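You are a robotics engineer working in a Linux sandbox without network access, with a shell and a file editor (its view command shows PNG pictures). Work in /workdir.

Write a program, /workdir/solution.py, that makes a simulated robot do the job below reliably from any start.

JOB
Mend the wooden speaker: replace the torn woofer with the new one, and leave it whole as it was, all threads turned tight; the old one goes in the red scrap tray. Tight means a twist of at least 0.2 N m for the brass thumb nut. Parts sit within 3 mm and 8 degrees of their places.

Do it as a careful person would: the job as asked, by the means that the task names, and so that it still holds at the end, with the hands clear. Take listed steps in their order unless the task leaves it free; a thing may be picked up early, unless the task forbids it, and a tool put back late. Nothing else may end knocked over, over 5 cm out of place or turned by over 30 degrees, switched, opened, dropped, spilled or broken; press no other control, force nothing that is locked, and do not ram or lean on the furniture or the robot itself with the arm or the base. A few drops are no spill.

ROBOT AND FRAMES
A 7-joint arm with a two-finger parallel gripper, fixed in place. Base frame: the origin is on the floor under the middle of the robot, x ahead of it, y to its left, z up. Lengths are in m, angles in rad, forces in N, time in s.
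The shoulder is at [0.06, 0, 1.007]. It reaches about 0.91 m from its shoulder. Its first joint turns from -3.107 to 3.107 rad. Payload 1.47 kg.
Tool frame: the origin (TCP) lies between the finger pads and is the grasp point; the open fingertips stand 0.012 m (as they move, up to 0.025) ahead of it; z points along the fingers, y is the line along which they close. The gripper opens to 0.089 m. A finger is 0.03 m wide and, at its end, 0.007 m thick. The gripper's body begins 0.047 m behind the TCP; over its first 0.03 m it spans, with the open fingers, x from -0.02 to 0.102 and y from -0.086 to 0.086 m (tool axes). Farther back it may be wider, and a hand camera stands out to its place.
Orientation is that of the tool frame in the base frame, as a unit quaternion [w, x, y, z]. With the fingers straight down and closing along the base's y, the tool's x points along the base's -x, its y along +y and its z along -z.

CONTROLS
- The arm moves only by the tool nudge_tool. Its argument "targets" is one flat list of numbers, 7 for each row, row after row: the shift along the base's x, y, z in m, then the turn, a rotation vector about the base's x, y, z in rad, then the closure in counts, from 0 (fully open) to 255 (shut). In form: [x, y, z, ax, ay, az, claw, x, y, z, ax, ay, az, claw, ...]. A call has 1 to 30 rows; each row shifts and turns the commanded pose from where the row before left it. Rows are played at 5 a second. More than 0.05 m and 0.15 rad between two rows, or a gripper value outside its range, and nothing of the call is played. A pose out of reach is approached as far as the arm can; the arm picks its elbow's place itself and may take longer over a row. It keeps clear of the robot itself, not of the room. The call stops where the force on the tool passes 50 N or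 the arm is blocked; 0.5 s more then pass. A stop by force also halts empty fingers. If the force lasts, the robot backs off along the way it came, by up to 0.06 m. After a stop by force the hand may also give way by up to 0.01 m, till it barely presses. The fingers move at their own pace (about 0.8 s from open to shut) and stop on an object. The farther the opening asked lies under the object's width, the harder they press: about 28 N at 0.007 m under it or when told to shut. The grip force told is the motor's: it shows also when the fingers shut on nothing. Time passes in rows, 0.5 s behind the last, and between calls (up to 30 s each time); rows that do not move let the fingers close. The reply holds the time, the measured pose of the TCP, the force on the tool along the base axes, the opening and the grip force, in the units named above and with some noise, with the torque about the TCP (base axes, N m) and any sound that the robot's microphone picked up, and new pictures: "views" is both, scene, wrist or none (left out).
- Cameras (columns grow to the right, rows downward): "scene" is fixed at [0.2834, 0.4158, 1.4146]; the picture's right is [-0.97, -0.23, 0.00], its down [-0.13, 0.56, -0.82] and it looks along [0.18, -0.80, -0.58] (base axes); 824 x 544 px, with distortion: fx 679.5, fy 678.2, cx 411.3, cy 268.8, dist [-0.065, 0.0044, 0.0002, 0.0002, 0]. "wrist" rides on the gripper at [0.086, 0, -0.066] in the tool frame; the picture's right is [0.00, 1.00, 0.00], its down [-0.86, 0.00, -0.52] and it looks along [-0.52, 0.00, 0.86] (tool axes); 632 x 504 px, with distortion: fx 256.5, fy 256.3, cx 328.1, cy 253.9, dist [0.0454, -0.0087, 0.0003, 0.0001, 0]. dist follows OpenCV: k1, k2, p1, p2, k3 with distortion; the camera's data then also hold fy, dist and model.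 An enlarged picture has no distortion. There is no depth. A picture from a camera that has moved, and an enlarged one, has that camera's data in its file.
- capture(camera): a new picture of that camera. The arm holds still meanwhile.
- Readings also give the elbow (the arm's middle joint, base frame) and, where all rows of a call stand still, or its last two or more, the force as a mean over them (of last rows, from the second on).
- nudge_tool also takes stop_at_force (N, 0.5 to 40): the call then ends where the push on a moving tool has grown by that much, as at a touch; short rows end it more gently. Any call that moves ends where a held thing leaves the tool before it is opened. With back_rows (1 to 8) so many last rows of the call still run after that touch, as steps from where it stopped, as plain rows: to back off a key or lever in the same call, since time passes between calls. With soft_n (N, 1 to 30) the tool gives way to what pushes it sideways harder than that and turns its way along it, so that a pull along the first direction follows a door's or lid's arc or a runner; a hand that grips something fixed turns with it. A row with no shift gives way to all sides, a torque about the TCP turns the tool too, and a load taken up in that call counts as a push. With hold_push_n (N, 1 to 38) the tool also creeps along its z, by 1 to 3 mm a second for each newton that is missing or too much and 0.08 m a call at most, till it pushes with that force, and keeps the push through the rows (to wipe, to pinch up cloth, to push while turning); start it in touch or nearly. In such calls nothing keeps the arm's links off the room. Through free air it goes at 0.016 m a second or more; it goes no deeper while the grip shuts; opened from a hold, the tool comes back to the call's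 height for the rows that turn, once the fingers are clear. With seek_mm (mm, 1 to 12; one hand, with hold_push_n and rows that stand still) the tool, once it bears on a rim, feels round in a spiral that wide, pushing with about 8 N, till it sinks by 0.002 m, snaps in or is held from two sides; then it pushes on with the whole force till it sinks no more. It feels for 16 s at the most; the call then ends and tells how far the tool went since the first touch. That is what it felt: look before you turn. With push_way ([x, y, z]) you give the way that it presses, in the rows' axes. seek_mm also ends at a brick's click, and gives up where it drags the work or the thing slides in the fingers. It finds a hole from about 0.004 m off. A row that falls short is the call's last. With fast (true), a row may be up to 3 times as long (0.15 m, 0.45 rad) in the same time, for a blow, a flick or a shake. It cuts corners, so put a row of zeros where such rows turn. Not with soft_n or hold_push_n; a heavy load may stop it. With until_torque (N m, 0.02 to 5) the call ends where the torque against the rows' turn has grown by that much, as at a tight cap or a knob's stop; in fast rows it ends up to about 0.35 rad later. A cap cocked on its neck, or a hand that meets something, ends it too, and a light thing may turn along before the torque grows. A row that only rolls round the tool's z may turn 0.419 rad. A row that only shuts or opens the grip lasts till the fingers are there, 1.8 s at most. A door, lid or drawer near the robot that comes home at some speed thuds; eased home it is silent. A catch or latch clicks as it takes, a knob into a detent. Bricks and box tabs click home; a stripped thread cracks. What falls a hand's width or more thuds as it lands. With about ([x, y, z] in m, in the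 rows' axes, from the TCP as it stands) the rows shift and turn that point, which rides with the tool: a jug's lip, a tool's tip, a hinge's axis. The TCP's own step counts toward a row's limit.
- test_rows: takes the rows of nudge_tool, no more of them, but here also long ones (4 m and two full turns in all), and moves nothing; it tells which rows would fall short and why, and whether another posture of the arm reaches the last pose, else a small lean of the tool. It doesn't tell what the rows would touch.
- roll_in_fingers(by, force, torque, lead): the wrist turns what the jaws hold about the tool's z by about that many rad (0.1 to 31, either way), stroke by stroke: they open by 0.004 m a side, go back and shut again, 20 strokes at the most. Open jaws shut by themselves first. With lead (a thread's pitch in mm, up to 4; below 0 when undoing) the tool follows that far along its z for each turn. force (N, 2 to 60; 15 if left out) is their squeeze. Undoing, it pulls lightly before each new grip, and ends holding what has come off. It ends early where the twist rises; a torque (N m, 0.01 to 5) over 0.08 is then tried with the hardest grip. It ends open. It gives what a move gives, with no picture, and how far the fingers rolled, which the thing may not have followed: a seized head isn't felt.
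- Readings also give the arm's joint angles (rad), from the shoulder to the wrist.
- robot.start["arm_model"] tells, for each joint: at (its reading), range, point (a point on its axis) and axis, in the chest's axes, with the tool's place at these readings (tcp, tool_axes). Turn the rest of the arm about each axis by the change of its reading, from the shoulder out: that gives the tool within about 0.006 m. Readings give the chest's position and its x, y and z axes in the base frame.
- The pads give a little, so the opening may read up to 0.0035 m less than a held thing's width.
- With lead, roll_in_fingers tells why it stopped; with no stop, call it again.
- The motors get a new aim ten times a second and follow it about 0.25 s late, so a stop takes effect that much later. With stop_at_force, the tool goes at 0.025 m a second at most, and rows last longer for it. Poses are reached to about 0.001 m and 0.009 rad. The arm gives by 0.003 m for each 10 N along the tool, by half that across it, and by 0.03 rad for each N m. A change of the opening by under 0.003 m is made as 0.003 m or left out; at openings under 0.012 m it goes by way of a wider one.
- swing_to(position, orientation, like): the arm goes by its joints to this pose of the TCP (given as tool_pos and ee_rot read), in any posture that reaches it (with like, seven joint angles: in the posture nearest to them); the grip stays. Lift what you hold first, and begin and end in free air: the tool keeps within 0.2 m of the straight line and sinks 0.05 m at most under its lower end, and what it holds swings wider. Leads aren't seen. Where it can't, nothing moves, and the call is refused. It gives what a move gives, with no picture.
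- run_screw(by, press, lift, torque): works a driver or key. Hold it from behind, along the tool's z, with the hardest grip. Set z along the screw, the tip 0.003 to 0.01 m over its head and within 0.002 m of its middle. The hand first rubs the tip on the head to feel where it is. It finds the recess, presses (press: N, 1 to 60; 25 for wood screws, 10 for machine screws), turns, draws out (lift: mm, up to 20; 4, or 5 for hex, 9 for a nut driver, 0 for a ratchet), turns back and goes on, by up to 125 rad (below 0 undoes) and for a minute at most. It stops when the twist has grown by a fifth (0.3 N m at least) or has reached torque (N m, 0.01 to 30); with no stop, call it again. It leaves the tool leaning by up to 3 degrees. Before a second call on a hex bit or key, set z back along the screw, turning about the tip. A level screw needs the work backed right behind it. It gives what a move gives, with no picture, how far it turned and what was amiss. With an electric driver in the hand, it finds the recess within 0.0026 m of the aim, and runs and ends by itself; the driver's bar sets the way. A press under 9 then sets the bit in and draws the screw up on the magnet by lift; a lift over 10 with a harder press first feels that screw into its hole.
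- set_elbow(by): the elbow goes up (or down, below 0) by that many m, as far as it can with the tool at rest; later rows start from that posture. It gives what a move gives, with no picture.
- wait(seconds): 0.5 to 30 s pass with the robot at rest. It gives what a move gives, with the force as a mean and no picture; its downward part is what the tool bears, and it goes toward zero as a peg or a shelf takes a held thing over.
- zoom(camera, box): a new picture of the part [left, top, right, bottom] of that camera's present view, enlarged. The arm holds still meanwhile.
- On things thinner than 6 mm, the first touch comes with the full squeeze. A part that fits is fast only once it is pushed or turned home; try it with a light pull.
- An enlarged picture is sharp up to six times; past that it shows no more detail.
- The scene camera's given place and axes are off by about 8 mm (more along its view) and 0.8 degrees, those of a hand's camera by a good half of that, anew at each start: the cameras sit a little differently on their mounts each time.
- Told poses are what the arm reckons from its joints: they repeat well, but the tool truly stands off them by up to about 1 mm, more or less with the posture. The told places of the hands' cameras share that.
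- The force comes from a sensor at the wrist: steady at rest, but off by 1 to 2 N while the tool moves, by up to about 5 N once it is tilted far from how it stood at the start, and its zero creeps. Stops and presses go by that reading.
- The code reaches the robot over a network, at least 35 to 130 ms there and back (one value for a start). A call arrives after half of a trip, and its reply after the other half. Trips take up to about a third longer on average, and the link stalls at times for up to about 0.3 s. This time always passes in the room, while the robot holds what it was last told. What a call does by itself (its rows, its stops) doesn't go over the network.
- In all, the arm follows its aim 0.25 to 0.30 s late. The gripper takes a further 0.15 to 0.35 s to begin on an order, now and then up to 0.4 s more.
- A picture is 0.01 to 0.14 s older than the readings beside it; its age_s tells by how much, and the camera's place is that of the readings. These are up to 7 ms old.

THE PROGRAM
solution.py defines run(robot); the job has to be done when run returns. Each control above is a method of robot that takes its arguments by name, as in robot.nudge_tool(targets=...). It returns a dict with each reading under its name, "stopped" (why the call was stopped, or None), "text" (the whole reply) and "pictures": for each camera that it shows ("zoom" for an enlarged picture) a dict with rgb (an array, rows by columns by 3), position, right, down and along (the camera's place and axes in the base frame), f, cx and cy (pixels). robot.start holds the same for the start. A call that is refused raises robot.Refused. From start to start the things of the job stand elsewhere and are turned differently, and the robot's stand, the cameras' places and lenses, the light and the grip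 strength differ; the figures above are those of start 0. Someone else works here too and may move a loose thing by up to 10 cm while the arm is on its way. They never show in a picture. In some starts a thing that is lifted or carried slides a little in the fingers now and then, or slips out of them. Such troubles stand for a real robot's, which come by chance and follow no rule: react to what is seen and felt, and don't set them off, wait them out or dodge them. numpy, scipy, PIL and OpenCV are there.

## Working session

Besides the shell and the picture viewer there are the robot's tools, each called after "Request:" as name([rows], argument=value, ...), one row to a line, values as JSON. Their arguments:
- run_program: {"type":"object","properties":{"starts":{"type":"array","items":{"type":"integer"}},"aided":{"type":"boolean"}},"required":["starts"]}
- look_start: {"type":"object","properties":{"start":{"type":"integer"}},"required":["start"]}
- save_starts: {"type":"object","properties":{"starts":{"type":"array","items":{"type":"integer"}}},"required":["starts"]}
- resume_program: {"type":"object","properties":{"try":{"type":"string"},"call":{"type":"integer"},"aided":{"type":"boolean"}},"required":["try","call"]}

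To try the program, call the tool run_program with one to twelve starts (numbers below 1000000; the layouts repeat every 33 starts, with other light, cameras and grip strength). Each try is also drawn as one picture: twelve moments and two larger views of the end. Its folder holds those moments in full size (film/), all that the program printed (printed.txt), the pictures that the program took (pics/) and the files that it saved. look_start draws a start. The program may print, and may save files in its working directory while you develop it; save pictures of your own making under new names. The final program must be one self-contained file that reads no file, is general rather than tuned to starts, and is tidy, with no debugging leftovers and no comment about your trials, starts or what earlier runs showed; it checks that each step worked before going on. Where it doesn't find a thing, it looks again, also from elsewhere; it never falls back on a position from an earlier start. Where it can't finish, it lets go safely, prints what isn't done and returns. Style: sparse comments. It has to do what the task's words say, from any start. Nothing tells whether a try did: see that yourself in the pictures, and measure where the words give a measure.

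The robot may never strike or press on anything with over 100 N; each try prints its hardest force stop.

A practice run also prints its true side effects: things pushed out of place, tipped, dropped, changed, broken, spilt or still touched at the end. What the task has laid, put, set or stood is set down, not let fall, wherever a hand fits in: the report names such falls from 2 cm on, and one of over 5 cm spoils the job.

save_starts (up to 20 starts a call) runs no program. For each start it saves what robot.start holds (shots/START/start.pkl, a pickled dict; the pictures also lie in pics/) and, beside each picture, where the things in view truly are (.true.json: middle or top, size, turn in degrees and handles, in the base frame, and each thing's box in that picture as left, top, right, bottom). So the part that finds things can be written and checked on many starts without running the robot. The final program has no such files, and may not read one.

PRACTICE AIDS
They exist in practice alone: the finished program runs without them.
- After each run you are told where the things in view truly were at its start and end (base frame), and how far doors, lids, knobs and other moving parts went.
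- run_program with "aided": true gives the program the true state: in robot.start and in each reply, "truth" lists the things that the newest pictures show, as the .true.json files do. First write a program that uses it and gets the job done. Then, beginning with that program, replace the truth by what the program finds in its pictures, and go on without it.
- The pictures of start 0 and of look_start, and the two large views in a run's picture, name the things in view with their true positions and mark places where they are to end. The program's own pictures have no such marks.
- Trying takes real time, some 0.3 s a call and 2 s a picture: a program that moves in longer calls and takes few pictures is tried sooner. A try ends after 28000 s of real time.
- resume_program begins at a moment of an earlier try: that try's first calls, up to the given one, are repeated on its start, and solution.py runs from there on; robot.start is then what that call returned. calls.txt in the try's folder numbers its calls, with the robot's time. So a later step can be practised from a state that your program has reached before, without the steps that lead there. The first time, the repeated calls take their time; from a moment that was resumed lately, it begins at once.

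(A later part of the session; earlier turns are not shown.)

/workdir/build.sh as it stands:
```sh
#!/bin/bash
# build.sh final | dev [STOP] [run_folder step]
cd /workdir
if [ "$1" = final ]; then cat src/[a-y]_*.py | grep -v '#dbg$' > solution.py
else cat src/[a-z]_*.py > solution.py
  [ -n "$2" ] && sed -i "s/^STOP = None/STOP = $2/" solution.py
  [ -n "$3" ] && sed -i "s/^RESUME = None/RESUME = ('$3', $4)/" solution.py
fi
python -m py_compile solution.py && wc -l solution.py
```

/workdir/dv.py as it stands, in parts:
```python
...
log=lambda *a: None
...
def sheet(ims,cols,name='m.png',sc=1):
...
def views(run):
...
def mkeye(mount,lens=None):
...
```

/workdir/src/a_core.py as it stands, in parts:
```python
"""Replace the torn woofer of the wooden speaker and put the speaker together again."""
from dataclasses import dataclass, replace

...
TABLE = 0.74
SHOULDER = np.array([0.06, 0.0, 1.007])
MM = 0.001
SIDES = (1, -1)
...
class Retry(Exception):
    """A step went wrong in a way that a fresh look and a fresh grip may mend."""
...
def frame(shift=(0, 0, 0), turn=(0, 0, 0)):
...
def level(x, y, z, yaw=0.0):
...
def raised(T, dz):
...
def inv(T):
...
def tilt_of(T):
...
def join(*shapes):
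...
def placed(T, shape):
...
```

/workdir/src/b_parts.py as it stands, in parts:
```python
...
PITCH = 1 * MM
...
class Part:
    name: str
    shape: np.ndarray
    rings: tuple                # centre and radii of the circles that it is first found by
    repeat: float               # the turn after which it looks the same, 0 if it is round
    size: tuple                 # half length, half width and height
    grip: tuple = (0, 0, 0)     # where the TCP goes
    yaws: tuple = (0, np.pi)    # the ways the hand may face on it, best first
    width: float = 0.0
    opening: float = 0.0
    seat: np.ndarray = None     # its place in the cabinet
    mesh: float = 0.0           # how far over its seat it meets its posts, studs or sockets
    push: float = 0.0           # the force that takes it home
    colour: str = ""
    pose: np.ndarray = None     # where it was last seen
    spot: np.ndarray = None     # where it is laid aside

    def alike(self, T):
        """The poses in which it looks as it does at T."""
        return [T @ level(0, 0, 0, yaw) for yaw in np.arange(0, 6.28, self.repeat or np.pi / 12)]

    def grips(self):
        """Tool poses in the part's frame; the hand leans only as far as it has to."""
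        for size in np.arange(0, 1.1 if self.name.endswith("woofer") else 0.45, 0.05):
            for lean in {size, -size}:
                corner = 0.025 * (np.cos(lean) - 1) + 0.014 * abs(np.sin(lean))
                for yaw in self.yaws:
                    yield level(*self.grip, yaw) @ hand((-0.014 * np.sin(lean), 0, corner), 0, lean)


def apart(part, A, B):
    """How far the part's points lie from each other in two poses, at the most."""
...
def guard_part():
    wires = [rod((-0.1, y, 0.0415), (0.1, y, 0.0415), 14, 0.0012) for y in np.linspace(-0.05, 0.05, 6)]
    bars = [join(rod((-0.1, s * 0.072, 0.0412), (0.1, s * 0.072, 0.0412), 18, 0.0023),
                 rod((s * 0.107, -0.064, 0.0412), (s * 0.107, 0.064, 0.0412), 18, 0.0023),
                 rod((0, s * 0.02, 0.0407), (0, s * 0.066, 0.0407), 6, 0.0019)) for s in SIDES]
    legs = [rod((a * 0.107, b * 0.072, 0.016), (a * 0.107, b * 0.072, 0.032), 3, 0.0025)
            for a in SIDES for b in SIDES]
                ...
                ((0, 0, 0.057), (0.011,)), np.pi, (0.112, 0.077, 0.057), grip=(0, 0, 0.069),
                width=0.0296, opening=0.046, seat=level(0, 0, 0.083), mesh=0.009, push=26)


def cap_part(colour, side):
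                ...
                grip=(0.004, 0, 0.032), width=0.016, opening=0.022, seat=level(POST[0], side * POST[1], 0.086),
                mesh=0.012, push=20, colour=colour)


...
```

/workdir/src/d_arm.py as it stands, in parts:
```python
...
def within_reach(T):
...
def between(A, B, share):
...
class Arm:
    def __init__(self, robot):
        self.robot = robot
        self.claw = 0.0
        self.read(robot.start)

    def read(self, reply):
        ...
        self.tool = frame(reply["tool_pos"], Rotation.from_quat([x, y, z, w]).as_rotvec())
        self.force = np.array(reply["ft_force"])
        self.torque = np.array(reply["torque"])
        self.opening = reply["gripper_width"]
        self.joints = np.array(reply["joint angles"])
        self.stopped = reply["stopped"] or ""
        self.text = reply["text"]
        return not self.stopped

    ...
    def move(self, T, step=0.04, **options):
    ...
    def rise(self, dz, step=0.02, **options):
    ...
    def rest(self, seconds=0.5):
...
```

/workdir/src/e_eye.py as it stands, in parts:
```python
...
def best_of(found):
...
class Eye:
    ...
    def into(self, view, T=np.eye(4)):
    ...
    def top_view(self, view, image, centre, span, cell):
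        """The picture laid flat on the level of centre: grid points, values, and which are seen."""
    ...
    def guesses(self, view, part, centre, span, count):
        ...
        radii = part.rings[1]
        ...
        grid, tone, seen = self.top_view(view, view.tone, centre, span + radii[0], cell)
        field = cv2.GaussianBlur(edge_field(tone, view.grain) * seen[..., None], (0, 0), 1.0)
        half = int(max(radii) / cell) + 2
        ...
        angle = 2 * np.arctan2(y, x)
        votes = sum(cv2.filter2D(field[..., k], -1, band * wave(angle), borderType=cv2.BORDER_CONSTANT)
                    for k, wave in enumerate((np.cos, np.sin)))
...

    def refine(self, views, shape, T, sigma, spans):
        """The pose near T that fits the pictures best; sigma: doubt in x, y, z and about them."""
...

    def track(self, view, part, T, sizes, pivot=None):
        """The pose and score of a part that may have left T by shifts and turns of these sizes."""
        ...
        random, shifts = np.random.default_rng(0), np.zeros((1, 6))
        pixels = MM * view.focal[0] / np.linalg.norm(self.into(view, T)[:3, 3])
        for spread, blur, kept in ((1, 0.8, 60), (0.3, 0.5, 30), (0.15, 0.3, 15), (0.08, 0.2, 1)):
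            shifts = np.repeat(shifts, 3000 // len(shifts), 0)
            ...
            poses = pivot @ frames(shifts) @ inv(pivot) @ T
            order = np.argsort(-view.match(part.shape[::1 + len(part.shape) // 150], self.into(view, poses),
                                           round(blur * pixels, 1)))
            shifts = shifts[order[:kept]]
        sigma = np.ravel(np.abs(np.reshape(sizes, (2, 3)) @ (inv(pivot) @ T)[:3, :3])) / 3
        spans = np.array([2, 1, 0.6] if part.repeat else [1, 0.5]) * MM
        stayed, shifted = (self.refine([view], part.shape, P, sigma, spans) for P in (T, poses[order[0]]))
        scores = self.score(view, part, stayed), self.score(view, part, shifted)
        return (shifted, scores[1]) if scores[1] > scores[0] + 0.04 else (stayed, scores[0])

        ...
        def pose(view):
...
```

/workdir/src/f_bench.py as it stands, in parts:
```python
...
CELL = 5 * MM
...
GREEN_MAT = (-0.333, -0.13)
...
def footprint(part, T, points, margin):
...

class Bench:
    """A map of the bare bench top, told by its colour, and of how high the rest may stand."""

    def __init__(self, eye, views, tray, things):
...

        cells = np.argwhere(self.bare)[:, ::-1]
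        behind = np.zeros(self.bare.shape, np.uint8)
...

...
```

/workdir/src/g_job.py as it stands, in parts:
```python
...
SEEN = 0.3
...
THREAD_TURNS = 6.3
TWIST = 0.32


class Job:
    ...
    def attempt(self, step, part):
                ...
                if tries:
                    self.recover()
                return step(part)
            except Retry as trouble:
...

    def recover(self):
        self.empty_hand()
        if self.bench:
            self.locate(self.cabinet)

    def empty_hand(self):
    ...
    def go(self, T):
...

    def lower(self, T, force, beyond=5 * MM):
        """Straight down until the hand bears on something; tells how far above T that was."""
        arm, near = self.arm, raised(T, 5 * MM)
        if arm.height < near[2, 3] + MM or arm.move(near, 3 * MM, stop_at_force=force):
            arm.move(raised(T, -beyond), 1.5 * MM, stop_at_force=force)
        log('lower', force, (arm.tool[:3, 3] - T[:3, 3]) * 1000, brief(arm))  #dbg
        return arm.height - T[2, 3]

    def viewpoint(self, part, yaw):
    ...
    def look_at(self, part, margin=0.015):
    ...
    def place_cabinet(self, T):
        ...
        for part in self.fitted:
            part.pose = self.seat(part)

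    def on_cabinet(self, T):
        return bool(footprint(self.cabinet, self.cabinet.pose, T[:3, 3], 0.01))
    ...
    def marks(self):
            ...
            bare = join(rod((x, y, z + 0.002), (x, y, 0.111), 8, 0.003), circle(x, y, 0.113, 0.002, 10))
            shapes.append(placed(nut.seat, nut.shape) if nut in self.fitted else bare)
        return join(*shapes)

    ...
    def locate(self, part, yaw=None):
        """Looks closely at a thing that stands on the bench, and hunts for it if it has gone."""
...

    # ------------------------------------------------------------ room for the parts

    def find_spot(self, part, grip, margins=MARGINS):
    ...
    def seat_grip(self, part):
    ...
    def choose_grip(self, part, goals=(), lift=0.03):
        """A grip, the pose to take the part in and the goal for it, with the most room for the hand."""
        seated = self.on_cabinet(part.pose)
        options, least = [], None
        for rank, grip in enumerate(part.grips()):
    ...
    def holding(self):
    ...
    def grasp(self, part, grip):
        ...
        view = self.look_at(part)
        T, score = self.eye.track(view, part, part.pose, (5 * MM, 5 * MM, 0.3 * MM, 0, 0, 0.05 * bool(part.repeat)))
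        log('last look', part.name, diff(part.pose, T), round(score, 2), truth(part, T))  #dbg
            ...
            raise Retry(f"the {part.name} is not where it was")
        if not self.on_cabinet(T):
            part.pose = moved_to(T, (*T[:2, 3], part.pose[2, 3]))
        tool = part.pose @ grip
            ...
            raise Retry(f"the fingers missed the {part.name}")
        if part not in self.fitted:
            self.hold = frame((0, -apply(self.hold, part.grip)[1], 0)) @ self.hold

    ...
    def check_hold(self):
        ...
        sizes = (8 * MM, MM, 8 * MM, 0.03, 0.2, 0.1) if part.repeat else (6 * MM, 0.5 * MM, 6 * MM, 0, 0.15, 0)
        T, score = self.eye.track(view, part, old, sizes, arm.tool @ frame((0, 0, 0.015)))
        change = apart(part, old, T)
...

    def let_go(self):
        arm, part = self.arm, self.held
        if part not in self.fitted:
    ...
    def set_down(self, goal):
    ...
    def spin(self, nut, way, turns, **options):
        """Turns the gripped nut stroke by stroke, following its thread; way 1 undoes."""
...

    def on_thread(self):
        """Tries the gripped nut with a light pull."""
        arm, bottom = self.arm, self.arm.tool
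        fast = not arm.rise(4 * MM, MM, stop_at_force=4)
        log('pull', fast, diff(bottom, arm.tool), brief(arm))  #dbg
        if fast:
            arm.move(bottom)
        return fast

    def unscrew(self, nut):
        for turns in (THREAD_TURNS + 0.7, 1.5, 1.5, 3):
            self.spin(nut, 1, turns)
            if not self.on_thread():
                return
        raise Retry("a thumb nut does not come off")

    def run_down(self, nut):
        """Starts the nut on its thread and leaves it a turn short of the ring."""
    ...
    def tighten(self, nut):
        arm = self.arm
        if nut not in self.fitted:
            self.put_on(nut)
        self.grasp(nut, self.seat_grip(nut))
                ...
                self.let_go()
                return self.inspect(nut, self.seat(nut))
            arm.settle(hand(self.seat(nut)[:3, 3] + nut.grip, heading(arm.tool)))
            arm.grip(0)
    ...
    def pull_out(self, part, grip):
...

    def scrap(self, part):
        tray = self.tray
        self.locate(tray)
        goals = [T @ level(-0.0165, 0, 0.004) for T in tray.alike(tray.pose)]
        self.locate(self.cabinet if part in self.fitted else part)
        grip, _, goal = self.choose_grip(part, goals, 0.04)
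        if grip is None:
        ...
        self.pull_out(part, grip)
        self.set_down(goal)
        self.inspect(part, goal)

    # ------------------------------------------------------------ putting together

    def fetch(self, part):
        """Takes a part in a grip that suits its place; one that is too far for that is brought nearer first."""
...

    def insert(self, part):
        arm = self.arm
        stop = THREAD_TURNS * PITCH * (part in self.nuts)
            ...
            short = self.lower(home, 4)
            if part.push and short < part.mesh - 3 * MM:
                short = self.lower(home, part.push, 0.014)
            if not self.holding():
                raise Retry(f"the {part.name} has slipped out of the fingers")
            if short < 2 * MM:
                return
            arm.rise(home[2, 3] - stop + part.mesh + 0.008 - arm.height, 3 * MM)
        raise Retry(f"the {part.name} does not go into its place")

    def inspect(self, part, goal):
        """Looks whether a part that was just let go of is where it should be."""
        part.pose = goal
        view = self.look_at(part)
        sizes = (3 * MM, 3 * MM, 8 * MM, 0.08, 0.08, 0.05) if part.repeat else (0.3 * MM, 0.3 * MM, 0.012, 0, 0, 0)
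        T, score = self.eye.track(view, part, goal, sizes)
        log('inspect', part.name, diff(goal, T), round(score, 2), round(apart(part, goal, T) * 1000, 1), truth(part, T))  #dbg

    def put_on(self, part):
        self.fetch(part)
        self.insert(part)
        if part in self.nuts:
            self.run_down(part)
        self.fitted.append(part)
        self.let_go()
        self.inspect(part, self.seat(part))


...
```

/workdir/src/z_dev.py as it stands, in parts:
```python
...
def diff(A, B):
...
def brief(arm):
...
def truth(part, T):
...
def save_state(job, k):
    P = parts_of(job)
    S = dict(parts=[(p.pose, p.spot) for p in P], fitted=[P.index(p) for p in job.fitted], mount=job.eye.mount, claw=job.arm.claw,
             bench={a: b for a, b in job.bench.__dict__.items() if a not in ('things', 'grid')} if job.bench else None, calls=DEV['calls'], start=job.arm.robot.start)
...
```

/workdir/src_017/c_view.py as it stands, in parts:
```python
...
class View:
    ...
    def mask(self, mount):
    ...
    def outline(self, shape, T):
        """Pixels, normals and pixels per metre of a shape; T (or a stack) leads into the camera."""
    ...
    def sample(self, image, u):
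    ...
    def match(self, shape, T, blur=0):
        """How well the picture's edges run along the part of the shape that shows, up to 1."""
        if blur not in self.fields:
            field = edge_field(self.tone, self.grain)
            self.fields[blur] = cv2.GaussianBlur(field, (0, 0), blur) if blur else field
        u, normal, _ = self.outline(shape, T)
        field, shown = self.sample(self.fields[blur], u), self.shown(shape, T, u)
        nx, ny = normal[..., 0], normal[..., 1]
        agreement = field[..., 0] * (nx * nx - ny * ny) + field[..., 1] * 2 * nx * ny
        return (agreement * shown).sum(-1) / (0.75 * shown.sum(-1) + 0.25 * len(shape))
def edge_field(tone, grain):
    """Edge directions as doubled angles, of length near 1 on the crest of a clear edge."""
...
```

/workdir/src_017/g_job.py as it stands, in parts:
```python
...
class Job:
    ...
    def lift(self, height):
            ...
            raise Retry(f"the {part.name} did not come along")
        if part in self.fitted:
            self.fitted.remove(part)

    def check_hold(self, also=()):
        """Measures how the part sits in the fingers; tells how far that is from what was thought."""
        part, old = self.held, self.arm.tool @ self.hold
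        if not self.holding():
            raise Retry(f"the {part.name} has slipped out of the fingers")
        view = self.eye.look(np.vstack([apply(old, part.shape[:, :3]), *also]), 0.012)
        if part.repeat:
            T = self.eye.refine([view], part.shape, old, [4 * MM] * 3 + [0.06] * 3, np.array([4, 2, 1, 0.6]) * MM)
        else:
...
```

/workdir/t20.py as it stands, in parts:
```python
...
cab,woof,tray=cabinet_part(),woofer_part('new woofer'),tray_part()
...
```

View /workdir/m.png

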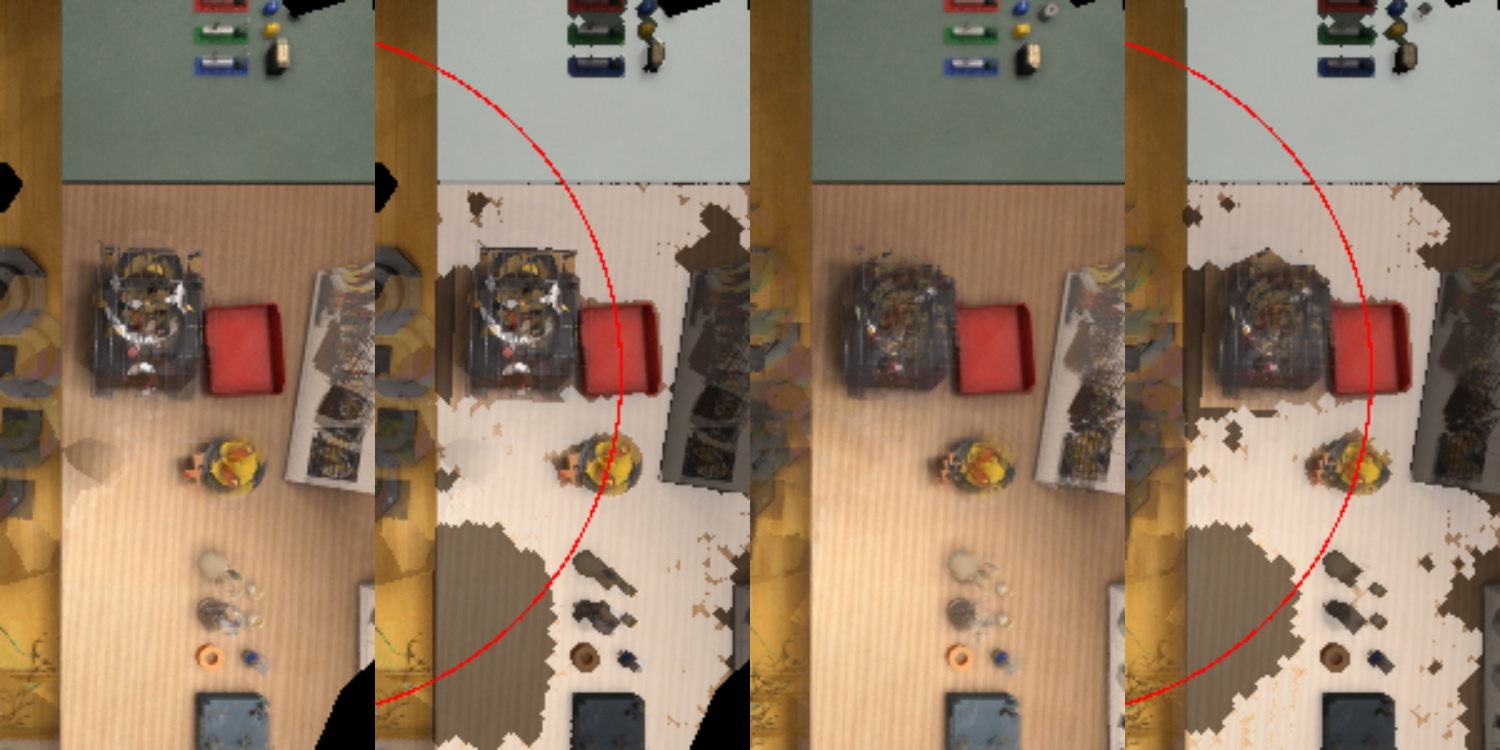

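```bash
cd /workdir && cat > t21.py <<'EOF'
from dv import *
import warnings; warnings.simplefilter('ignore')
V=views('019_start24'); mount=V[-1].P['mount']
sw=[v for v in V if abs(tilt_of(v.tool)-.72)<.1][:5]
eye=mkeye(mount,V[0])
ims=[]
for v in sw[:4]:
    v.mask(mount)
    g,rgb,seen=eye.top_view(v,cv2.GaussianBlur(v.rgb,(0,0),1.2),np.array([.06,0,TABLE]),.95,CELL)
    L=np.log(rgb+4.0).astype(np.float32)
    k=np.ones((3,3),np.uint8)
    rng=(cv2.dilate(L,k)-cv2.erode(L,k)).max(2)
    hue=-np.diff(L,axis=2); hr=(cv2.dilate(hue,k)-cv2.erode(hue,k)).max(2)
    for i in (rgb,np.dstack([np.clip(rng*1000,0,255)]*3),np.dstack([np.clip(hr*2500,0,255)]*3)):
        ims.append(cv2.resize((i*seen[...,None]).astype(np.uint8)[40:340,230:380][::-1],None,fx=1.6,fy=1.6))
sheet(ims,6)
EOF
python t21.py
```

```text
(no output)
```

View /workdir/m.png

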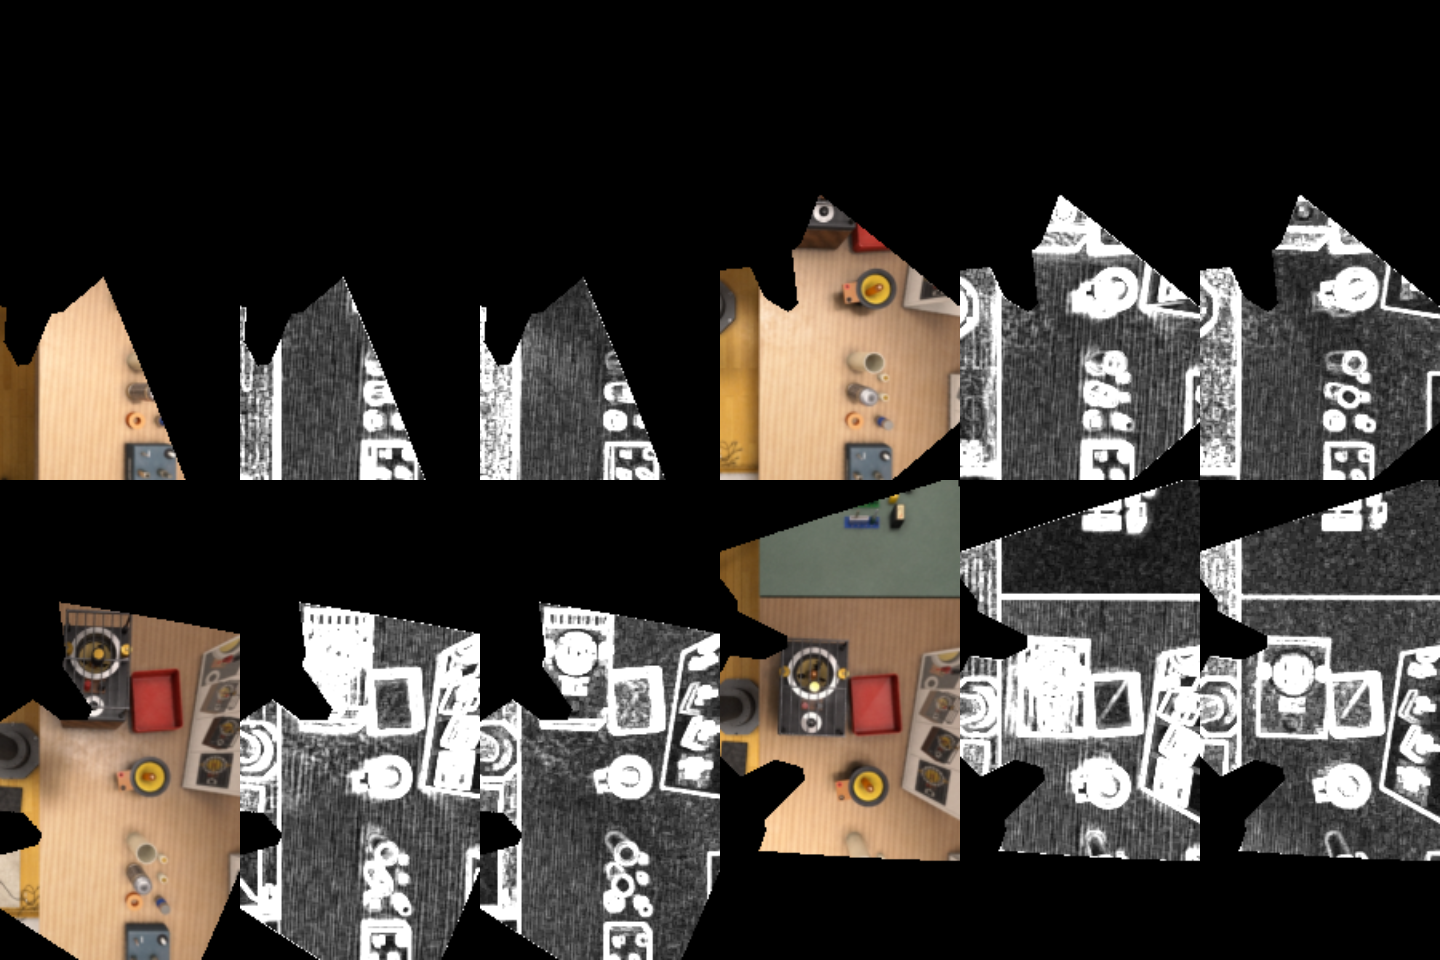

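```bash
cd /workdir && python - <<'EOF'
import re
p='src/f_bench.py'; s=open(p).read()
a=s.index("class Bench:"); b=s.index("        cells = np.argwhere")
s=s[:a]+'''def spread(image):
    """By how much the values differ round each cell."""
    square = np.ones((3, 3), np.uint8)
    return (cv2.dilate(image, square) - cv2.erode(image, square)).max(2)


class Bench:
    """A map of the bare bench top, and of how high the rest may stand."""

    def __init__(self, eye, views, tray, things):
        tones, seen = [], []
        for view in views:
            view.mask(eye.mount)
            self.grid, rgb, clear = eye.top_view(view, cv2.GaussianBlur(view.rgb, (0, 0), 1.2),
                                                 np.array([*SHOULDER[:2], TABLE]), 0.95, CELL)
            tones.append(np.log(rgb + np.float32(4)))
            seen.append(clear)
        tones, seen = np.array(tones), np.array(seen)
        hues = -np.diff(tones, axis=3)
        around = footprint(tray, tray.pose, self.grid, 0.05) & ~footprint(tray, tray.pose, self.grid, 0.015)
        wood = np.median(hues[seen & around], 0)
        votes = 0
        for tone, hue, clear in zip(tones, hues, seen):
            # What has the bench's colour is bare, and so is lit or shaded bench with no edge between.
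            off = np.minimum(*[np.linalg.norm(hue - known, axis=2) for known in (wood, wood + GREEN_MAT)])
            plain = clear & (off < 0.07) & (tone.max(2) < np.log(250))
            smooth = ndimage.binary_opening(clear & (off < 0.25) & (spread(tone) < 0.17) & (spread(hue) < 0.07),
                                            iterations=2)
            votes += plain | ndimage.binary_propagation(ndimage.binary_erosion(plain & smooth, iterations=3),
                                                        mask=smooth)
        labels, _ = ndimage.label(ndimage.binary_opening(votes > 0.45 * seen.sum(0), iterations=2))
        self.bare = (labels > 0) & (np.bincount(labels.ravel())[labels] * CELL ** 2 > 0.008)

'''+s[b:]
open(p,'w').write(s)
EOF
python t20.py 019_start24 2>&1 | tail -1; cp m.png m2.png; nproc; time python -W ignore t13.py $(seq 0 32)
```

```text
17 13
2
0 0.02 6 [0.0, 0.0, 0.0, 0.0, 0.0, 0.0] 3.5
1 0.02 7 [0.0, 0.0, 0.45, 0.0, 0.0, 0.0, 0.0] 4.9
2 0.02 7 [0.0, 0.0, 0.25, 0.0, 0.0, 0.0, 0.0] 4.2
3 0.02 7 [0.0, 0.0, 0.3, 0.0, 0.0, 0.0, 0.0] 4.3
4 0.02 6 [0.0, 0.0, 0.0, 0.0, 0.0, 0.0] 4.6
5 0.02 7 [0.0, 0.0, 0.55, 0.0, 0.0, 0.0, 0.0] 4.6
6 0.02 7 [0.0, 0.0, 0.1, 0.0, 0.0, 0.0, 0.0] 5.1
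7 0.02 7 [0.0, 0.0, 0.25, 0.0, 0.0, 0.0, 0.0] 4.6
8 0.02 7 [0.0, 0.0, 0.8, 0.0, 0.0, 0.0, 0.0] 4.7
9 0.02 7 [0.0, 0.0, 0.35, 0.0, 0.0, 0.0, 0.0] 4.5
10 0.012 7 [0.0, 0.0, 0.15, 0.0, 0.0, 0.0, 0.0] 9.4
11 0.02 7 [0.0, 0.0, 0.35, 0.0, 0.0, 0.0, 0.0] 4.1
12 0.02 7 [0.0, 0.0, 0.45, 0.0, 0.0, 0.0, 0.0] 4.5
13 0.02 7 [0.0, 0.0, 0.35, 0.0, 0.0, 0.0, 0.0] 4.6
14 0.02 7 [0.0, 0.0, 0.35, 0.0, 0.0, 0.0, 0.0] 4.5
15 0.02 7 [0.0, 0.0, 0.45, 0.0, 0.0, 0.0, 0.0] 4.2
16 0.02 7 [0.0, 0.0, 0.15, 0.0, 0.0, 0.0, 0.0] 4.5
17 0.02 7 [0.0, 0.0, 0.3, 0.0, 0.0, 0.0, 0.0] 4.1
18 0.02 7 [0.0, 0.0, 0.55, 0.0, 0.0, 0.1, 0.1] 4.6
19 0.02 7 [0.0, 0.0, 0.35, 0.0, 0.0, 0.0, 0.0] 4.7
20 0.02 7 [0.0, 0.0, 0.6, 0.0, 0.0, 0.0, 0.0] 5.2
21 0.02 7 [0.0, 0.0, 0.15, 0.0, 0.0, 0.0, 0.0] 4.5
22 0.02 7 [0.0, 0.0, 0.4, 0.0, 0.0, 0.0, 0.0] 4.4
23 0.02 7 [0.0, 0.0, 0.7, 0.0, 0.0, 0.0, 0.0] 4.9
24 0.02 6 [0.0, 0.0, 0.0, 0.0, 0.0, 0.0] 3.9
25 0.02 7 [0.0, 0.0, 0.25, 0.0, 0.0, 0.0, 0.0] 4.3
26 0.02 7 [0.0, 0.0, 0.35, 0.0, 0.0, 0.0, 0.0] 4.7
27 0.02 7 [0.0, 0.0, 0.35, 0.0, 0.0, 0.0, 0.0] 4.6
28 0.02 7 [0.0, 0.0, 0.15, 0.0, 0.0, 0.0, 0.0] 4.6
29 0.02 7 [0.0, 0.0, 0.35, 0.0, 0.0, 0.0, 0.0] 4.1
30 0.02 6 [0.0, 0.0, 0.0, 0.0, 0.0, 0.0] 4.2
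31 0.02 7 [0.0, 0.0, 0.45, 0.0, 0.0, 0.0, 0.0] 5.0
32 0.02 7 [0.0, 0.0, 0.25, 0.0, 0.0, 0.0, 0.0] 5.4
real	3m3.762s
user	2m50.745s
sys	0m2.428s
```

View /workdir/m2.png

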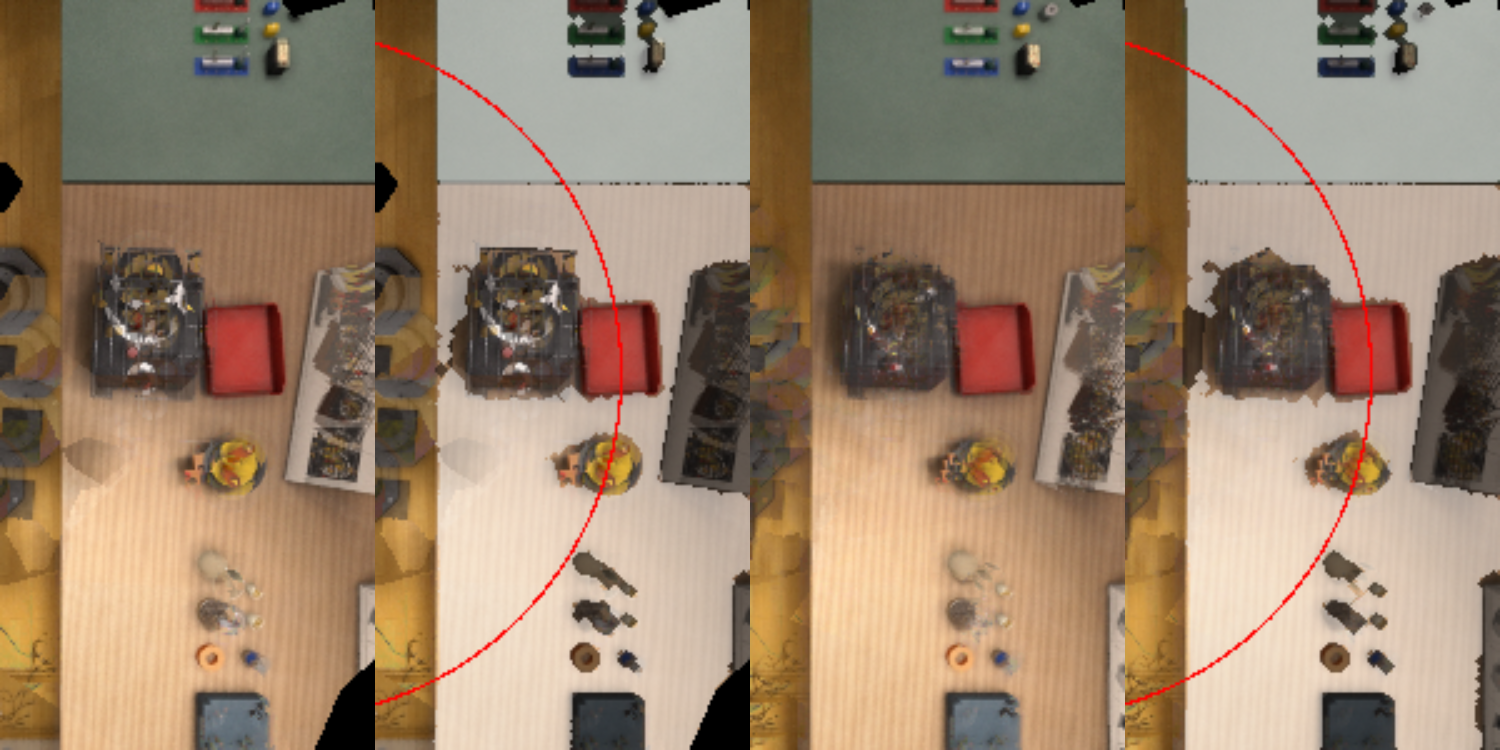

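View /workdir/m.png

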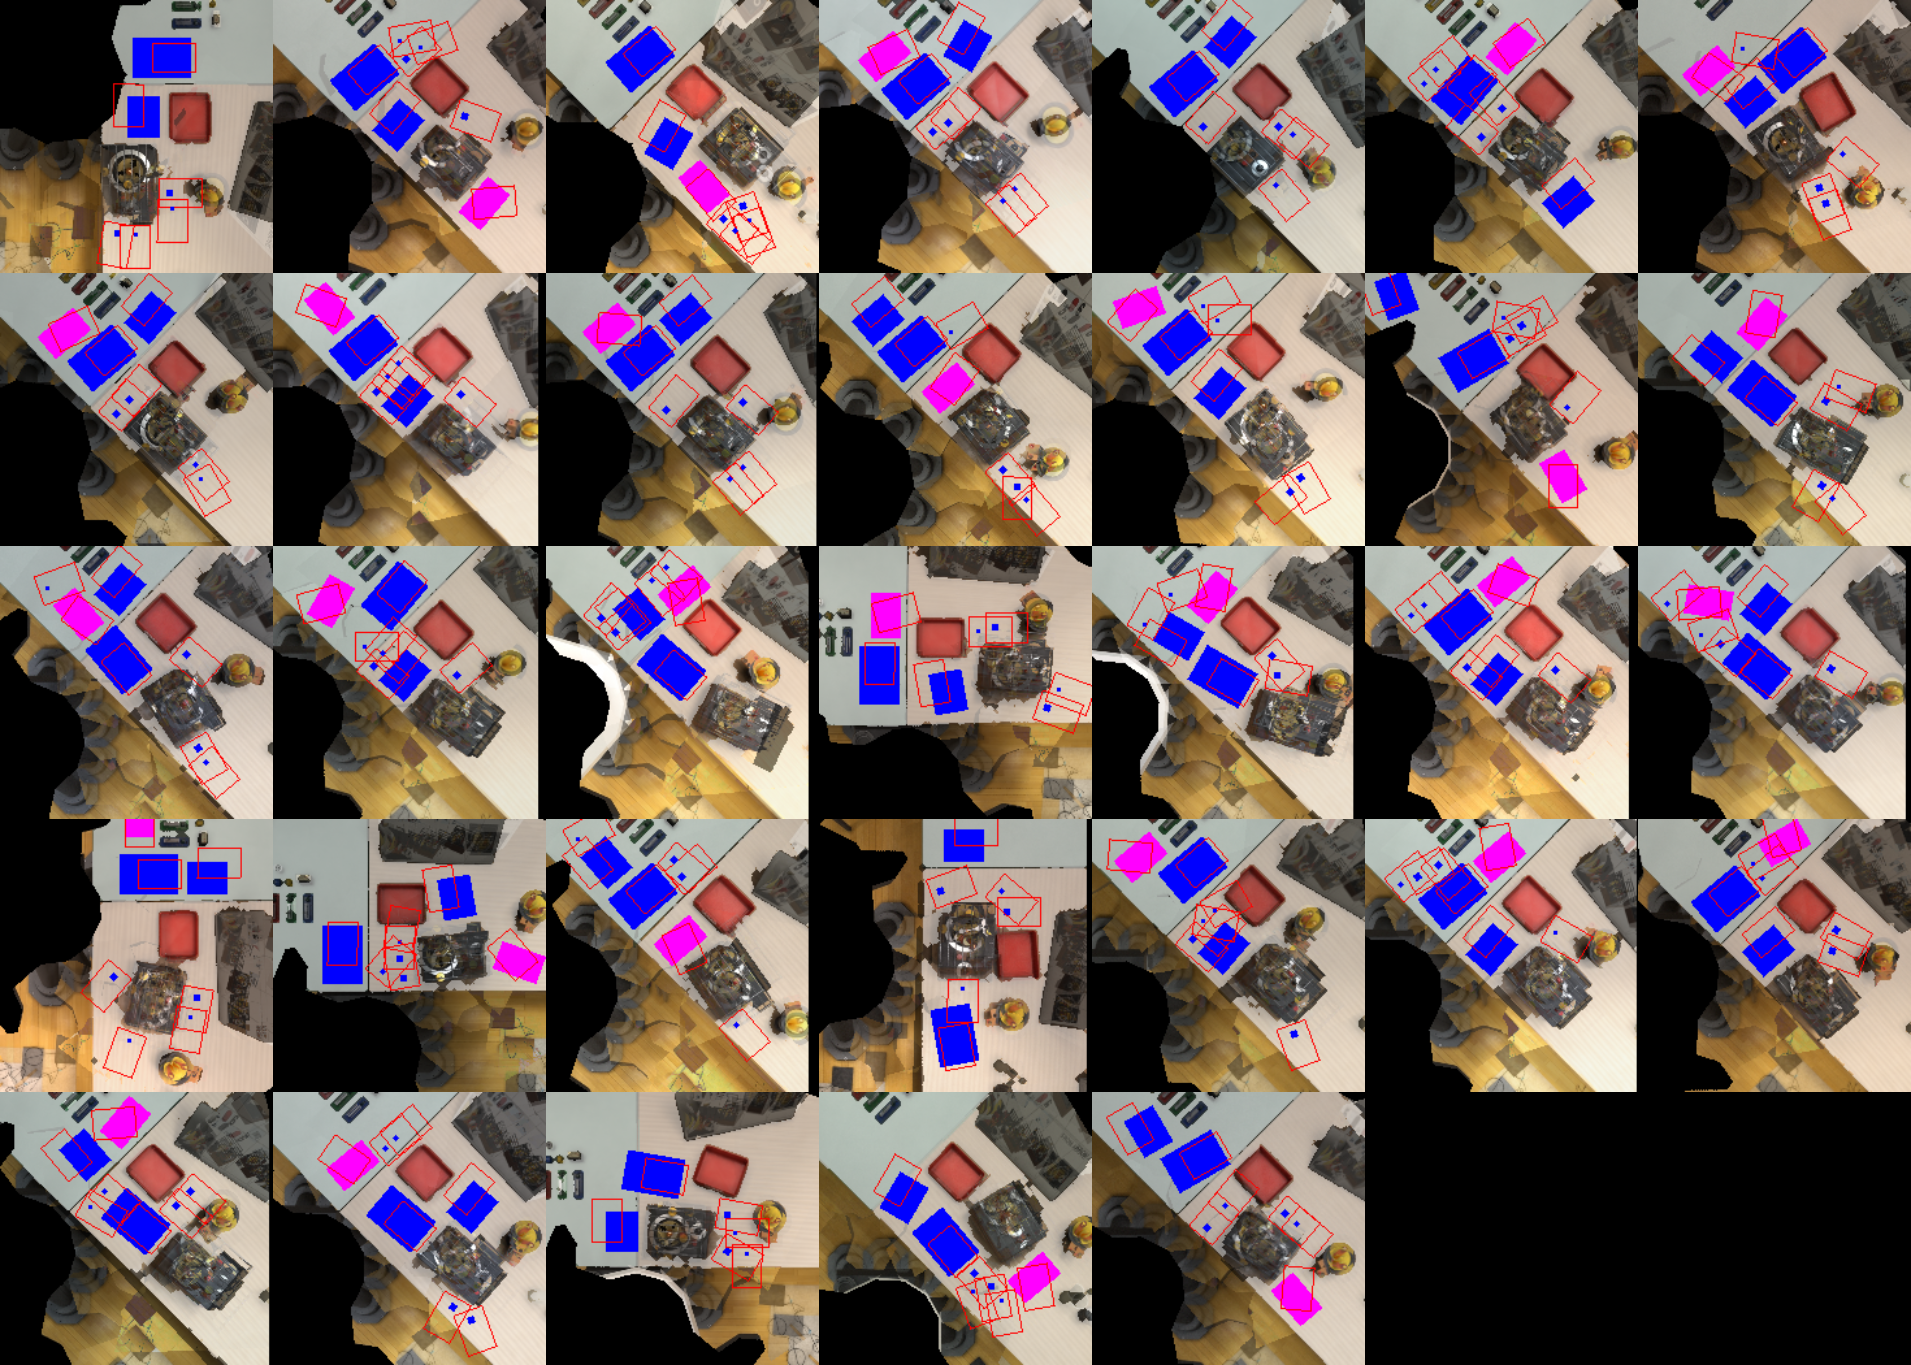

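```bash
cd /workdir && cp -r src src_019 && python - <<'EOF'
def sub(path, *pairs):
    s=open(path).read()
    for a,b in pairs:
        assert s.count(a)==1,(path,a,s.count(a))
        s=s.replace(a,b)
    open(path,'w').write(s)

sub('src/a_core.py',("from dataclasses import dataclass, replace","from dataclasses import dataclass, field, replace"))
sub('src/b_parts.py',
("""    colour: str = ""
    pose:""","""    snaps: bool = False
    colour: str = ""
    off: np.ndarray = field(default_factory=frame)      # how it rests on the cabinet, from its seat
    pose:"""),
("mesh=0.009, push=26)","mesh=0.009, push=30, snaps=True)"),
("mesh=0.012, push=20, colour=colour)","mesh=0.012, push=22, snaps=True, colour=colour)"))
sub('src/c_view.py',
("""            field = edge_field(self.tone, self.grain)
            self.fields[blur] = cv2.GaussianBlur(field, (0, 0), blur) if blur else field
        u, normal, _ = self.outline(shape, T)
        field, shown = self.sample(self.fields[blur], u), self.shown(shape, T, u)
""","""            edges = edge_field(self.tone, self.grain)
            self.fields[blur] = cv2.GaussianBlur(edges, (0, 0), blur) if blur else edges
        u, normal, _ = self.outline(shape, T)
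        edges, shown = self.sample(self.fields[blur], u), self.shown(shape, T, u)
"""),
("agreement = field[..., 0] * (nx * nx - ny * ny) + field[..., 1] * 2 * nx * ny","agreement = edges[..., 0] * (nx * nx - ny * ny) + edges[..., 1] * 2 * nx * ny"))
sub('src/d_arm.py',
("""        self.claw = 0.0
        self.read""","""        self.claw = 0.0
        self.heard = ""
        self.read"""),
("""        self.force = np.array(reply["ft_force"])
        self.torque = np.array(reply["torque"])
""","""        self.force, self.torque, self.text = np.array(reply["ft_force"]), np.array(reply["torque"]), reply["text"]  #dbg
"""),
("""        self.text = reply["text"]
        return""","""        self.heard += "".join(line for line in reply["text"].splitlines() if "heard" in line)
        return"""))
sub('src/e_eye.py',
("""        field = cv2.GaussianBlur(edge_field""","""        edges = cv2.GaussianBlur(edge_field"""),
("cv2.filter2D(field[..., k]","cv2.filter2D(edges[..., k]"),
("""    def track(self, view, part, T, sizes, pivot=None):""","""    def track(self, views, part, T, sizes, pivot=None):"""),
("""        pixels = MM * view.focal[0] / np.linalg.norm(self.into(view, T)[:3, 3])
""","""        pixels = MM * views[0].focal[0] / np.linalg.norm(self.into(views[0], T)[:3, 3])
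        sparse = part.shape[::1 + len(part.shape) // 150]
"""),
("""            order = np.argsort(-view.match(part.shape[::1 + len(part.shape) // 150], self.into(view, poses),
                                           round(blur * pixels, 1)))
""","""            order = np.argsort(-sum(view.match(sparse, self.into(view, poses), round(blur * pixels, 1))
                                    for view in views))
"""),
("""        stayed, shifted = (self.refine([view], part.shape, P, sigma, spans) for P in (T, poses[order[0]]))
        scores = self.score(view, part, stayed), self.score(view, part, shifted)
""","""        stayed, shifted = (self.refine(views, part.shape, P, sigma, spans) for P in (T, poses[order[0]]))
        scores = [np.mean([self.score(view, part, P) for view in views]) for P in (stayed, shifted)]
"""))
sub('src/g_job.py',
("""                    self.recover()
""","""                    self.recover(part)
"""),
("""    def recover(self):
        self.empty_hand()
        if self.bench:
            self.locate(self.cabinet)
""","""    def recover(self, part):
        self.empty_hand()
        if part is not self.cabinet:
            self.locate(self.cabinet)
            if self.on_cabinet(part.pose):
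                self.look_on_cabinet(part)
"""),
("""    def lower(self, T, force, beyond=5 * MM):
        \"\"\"Straight down until the hand bears on something; tells how far above T that was.\"\"\"
        arm, near = self.arm, raised(T, 5 * MM)
        if arm.height < near[2, 3] + MM or arm.move(near, 3 * MM, stop_at_force=force):
            arm.move(raised(T, -beyond), 1.5 * MM, stop_at_force=force)
""","""    def lower(self, T, force):
        \"\"\"Straight down until the hand bears on something; tells how far above T that was.\"\"\"
        arm, near, aim = self.arm, raised(T, 5 * MM), raised(T, -4 * MM - force * GIVE)
        if arm.height < near[2, 3] + MM or arm.move(near, 3 * MM, stop_at_force=force):
            if arm.move(aim, 1.5 * MM, stop_at_force=force):
                arm.rise(arm.height - aim[2, 3])
"""),
("TWIST = 0.32\n","TWIST = 0.32\nGIVE = 0.8 * MM             # how far the arm may yield to each newton\n"),
("""            part.pose = self.seat(part)

    def on_cabinet""","""            part.pose = self.seat(part) @ part.off

    def set_on_cabinet(self, part, T):
        part.pose, part.off = T, inv(self.seat(part)) @ T
        if part not in self.fitted:
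            self.fitted.append(part)

    def on_cabinet"""),
("placed(nut.seat, nut.shape) if nut","placed(nut.seat @ nut.off, nut.shape) if nut"),
("""    # ------------------------------------------------------------ room for the parts
""","""    def look_on_cabinet(self, part):
        \"\"\"Looks from two sides whether and how a part rests on its seat or over it.\"\"\"
        seat = part.pose = self.seat(part)
        views = []
        for side in SIDES:
            self.go(within_reach(self.viewpoint(part, None) @ frame((0, side * 0.04, 0))))
            self.arm.rest()
            views.append(self.look_at(part, 0.025))
        sizes = (5 * MM, 5 * MM, 4 * MM, 0.1, 0.1, 0.08) if part.repeat else (MM, MM, 4 * MM, 0.1, 0.1, 0)
        T, score = best_of(self.eye.track(views, part, raised(seat, dz), sizes)
                           for dz in np.arange(0, part.mesh + 3 * MM, 6 * MM))
        log('on cabinet', part.name, diff(seat, T), round(score, 2), truth(part, T))  #dbg
        if score > SEEN:
            self.set_on_cabinet(part, T)
        elif part in self.fitted:
            self.fitted.remove(part)

    # ------------------------------------------------------------ room for the parts
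"""),
("""self.eye.track(view, part, part.pose, (5""","""self.eye.track([view], part, part.pose, (5"""),
("""self.eye.track(view, part, old, sizes""","""self.eye.track([view], part, old, sizes"""),
("""        if not self.on_cabinet(T):
            part.pose = moved_to""","""        if part not in self.fitted:
            part.pose = moved_to"""),
("""        seated = self.on_cabinet(part.pose)
""","""        seated = part in self.fitted
"""),
("""    def on_thread(self):
        \"\"\"Tries the gripped nut with a light pull.\"\"\"
        arm, bottom = self.arm, self.arm.tool
        fast = not arm.rise(4 * MM, MM, stop_at_force=4)
        log('pull', fast, diff(bottom, arm.tool), brief(arm))  #dbg
        if fast:
            arm.move(bottom)
        return fast

""",""),
("""    def let_go(self):
""","""    def is_fast(self):
        \"\"\"Tries the gripped part with a light pull.\"\"\"
        arm, bottom = self.arm, self.arm.tool
        arm.rise(4 * MM + 4 * GIVE, MM, stop_at_force=4)
        fast = self.holding() and arm.height < bottom[2, 3] + 3 * MM
        log('pull', fast, diff(bottom, arm.tool), brief(arm))  #dbg
        if fast:
            arm.move(bottom)
        return fast

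    def let_go(self):
"""),
("""        for turns in (THREAD_TURNS + 0.7, 1.5, 1.5, 3):
            self.spin(nut, 1, turns)
            if not self.on_thread():""","""        for turns in (THREAD_TURNS + 0.7 - nut.off[2, 3] / PITCH, 1.5, 1.5, 3):
            self.spin(nut, 1, turns)
            if not self.is_fast():"""),
("""        if not self.on_thread():
            raise Retry("a thumb nut did not take its thread")""","""        if not self.is_fast():
            raise Retry("a thumb nut did not take its thread")"""),
("""        if nut not in self.fitted:
            self.put_on(nut)""","""        if nut not in self.fitted or nut.off[2, 3] > 3 * MM:
            self.put_on(nut)"""),
("""                return self.inspect(nut, self.seat(nut))
""","""                return self.inspect(nut)
"""),
("""            if not self.on_thread():
                self.fitted.remove(nut)
                break
""","""            if not self.is_fast():
                break
"""),
("""        self.set_down(goal)
        self.inspect(part, goal)
""","""        self.set_down(goal)
        self.locate(part)
        if not self.in_tray(part):
            raise Retry(f"the {part.name} is not in the tray")
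"""),
("""    def scrap(self, part):
        tray = self.tray
        self.locate(tray)
        goals = [T @ level(-0.0165, 0, 0.004) for T in tray.alike(tray.pose)]
        self.locate(self.cabinet if part in self.fitted else part)
""","""    def in_tray(self, part):
        return footprint(self.tray, self.tray.pose, part.pose[:3, 3], -0.03)

    def scrap(self, part):
        tray = self.tray
        self.locate(tray)
        goals = [T @ level(-0.0165, 0, TRAY_FLOOR) for T in tray.alike(tray.pose)]
        self.locate(self.cabinet if part in self.fitted else part)
        if self.in_tray(part):
            return
"""),
("TWIST = 0.32\n","TWIST = 0.32\nTRAY_FLOOR = 4 * MM\n"),
("""            if part.push and short < part.mesh - 3 * MM:
                short = self.lower(home, part.push, 0.014)
            if not self.holding():
                raise Retry(f"the {part.name} has slipped out of the fingers")
            if short < 2 * MM:
                return
""","""            seated = short < part.mesh - 3 * MM and self.press(part, home) if part.push else short < 2 * MM
            if not self.holding():
                raise Retry(f"the {part.name} has slipped out of the fingers")
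            if seated:
                return
"""),
("""    def insert(self, part):
""","""    def press(self, part, home):
        \"\"\"Pushes a part home; tells whether it got there.\"\"\"
        if not part.snaps:
            return self.lower(home, part.push) < 2 * MM
        self.arm.heard = ""
        for force in (part.push, part.push + 8):
            self.lower(home, force)
            if "snap" in self.arm.heard:
                return True
        return self.arm.height < home[2, 3] + MM and self.is_fast()

    def insert(self, part):
"""),
("""    def inspect(self, part, goal):
        \"\"\"Looks whether a part that was just let go of is where it should be.\"\"\"
        part.pose = goal
        view = self.look_at(part)
""","""    def inspect(self, part):
        \"\"\"Looks whether a part that was just let go of is in its seat.\"\"\"
        seat = self.seat(part)
"""),
("""        T, score = self.eye.track(view, part, goal, sizes)
        log('inspect', part.name, diff(goal, T), round(score, 2), round(apart(part, goal, T) * 1000, 1), truth(part, T))  #dbg
""","""        T, score = self.eye.track([self.look_at(part)], part, seat, sizes)
        log('inspect', part.name, diff(seat, T), round(score, 2), round(apart(part, seat, T) * 1000, 1), truth(part, T))  #dbg
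        if score < SEEN or apart(part, seat, T) > 2.5 * MM:
            self.locate(self.cabinet)
            self.look_on_cabinet(part)
            if part not in self.fitted or apart(part, self.seat(part), part.pose) > 2.8 * MM:
                raise Retry(f"the {part.name} does not sit right")
        self.set_on_cabinet(part, self.seat(part))
"""),
("""        self.fetch(part)
        self.insert(part)
        if part in self.nuts:
            self.run_down(part)
        self.fitted.append(part)
        self.let_go()
        self.inspect(part, self.seat(part))
""","""        if part in self.fitted:
            self.pull_out(part, self.seat_grip(part))
        else:
            self.fetch(part)
        self.insert(part)
        self.set_on_cabinet(part, self.seat(part))
        if part in self.nuts:
            self.run_down(part)
        self.let_go()
        self.inspect(part)
"""))
sub('src/z_dev.py',("parts=[(p.pose, p.spot) for p in P]","parts=[(p.pose, p.spot) for p in P]"))
EOF
./build.sh dev None; grep -n "on_thread" src/*.py; cat runs/019_start8/printed.txt | tail -20; ls runs/019_start8
```

```text
1494 solution.py
the thumb nut did not come along; trying again
the thumb nut is not where it was; trying again
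the thumb nut is not where it was; trying again
the thumb nut is not where it was; trying again
the thumb nut is not where it was; trying again
the thumb nut is not where it was; trying again
FAILED Unfinished('one step went wrong time after time')
calls.txt
film
film.png
log.txt
pics
printed.txt
solution.py
state01.pkl
state02.pkl
state03.pkl
state04.pkl
state05.pkl
views.pkl
```

```bash
cd /workdir && sed -i 's/if part.repeat else (MM, MM, 4 \* MM, 0.1, 0.1, 0)/if part.repeat else (0.5 * MM, 0.5 * MM, 4 * MM, 0, 0, 0)/' src/g_job.py && ./build.sh dev None && python -m pyflakes solution.py 2>&1 | head
```

```text
1494 solution.py
python3.13: No module named pyflakes
```

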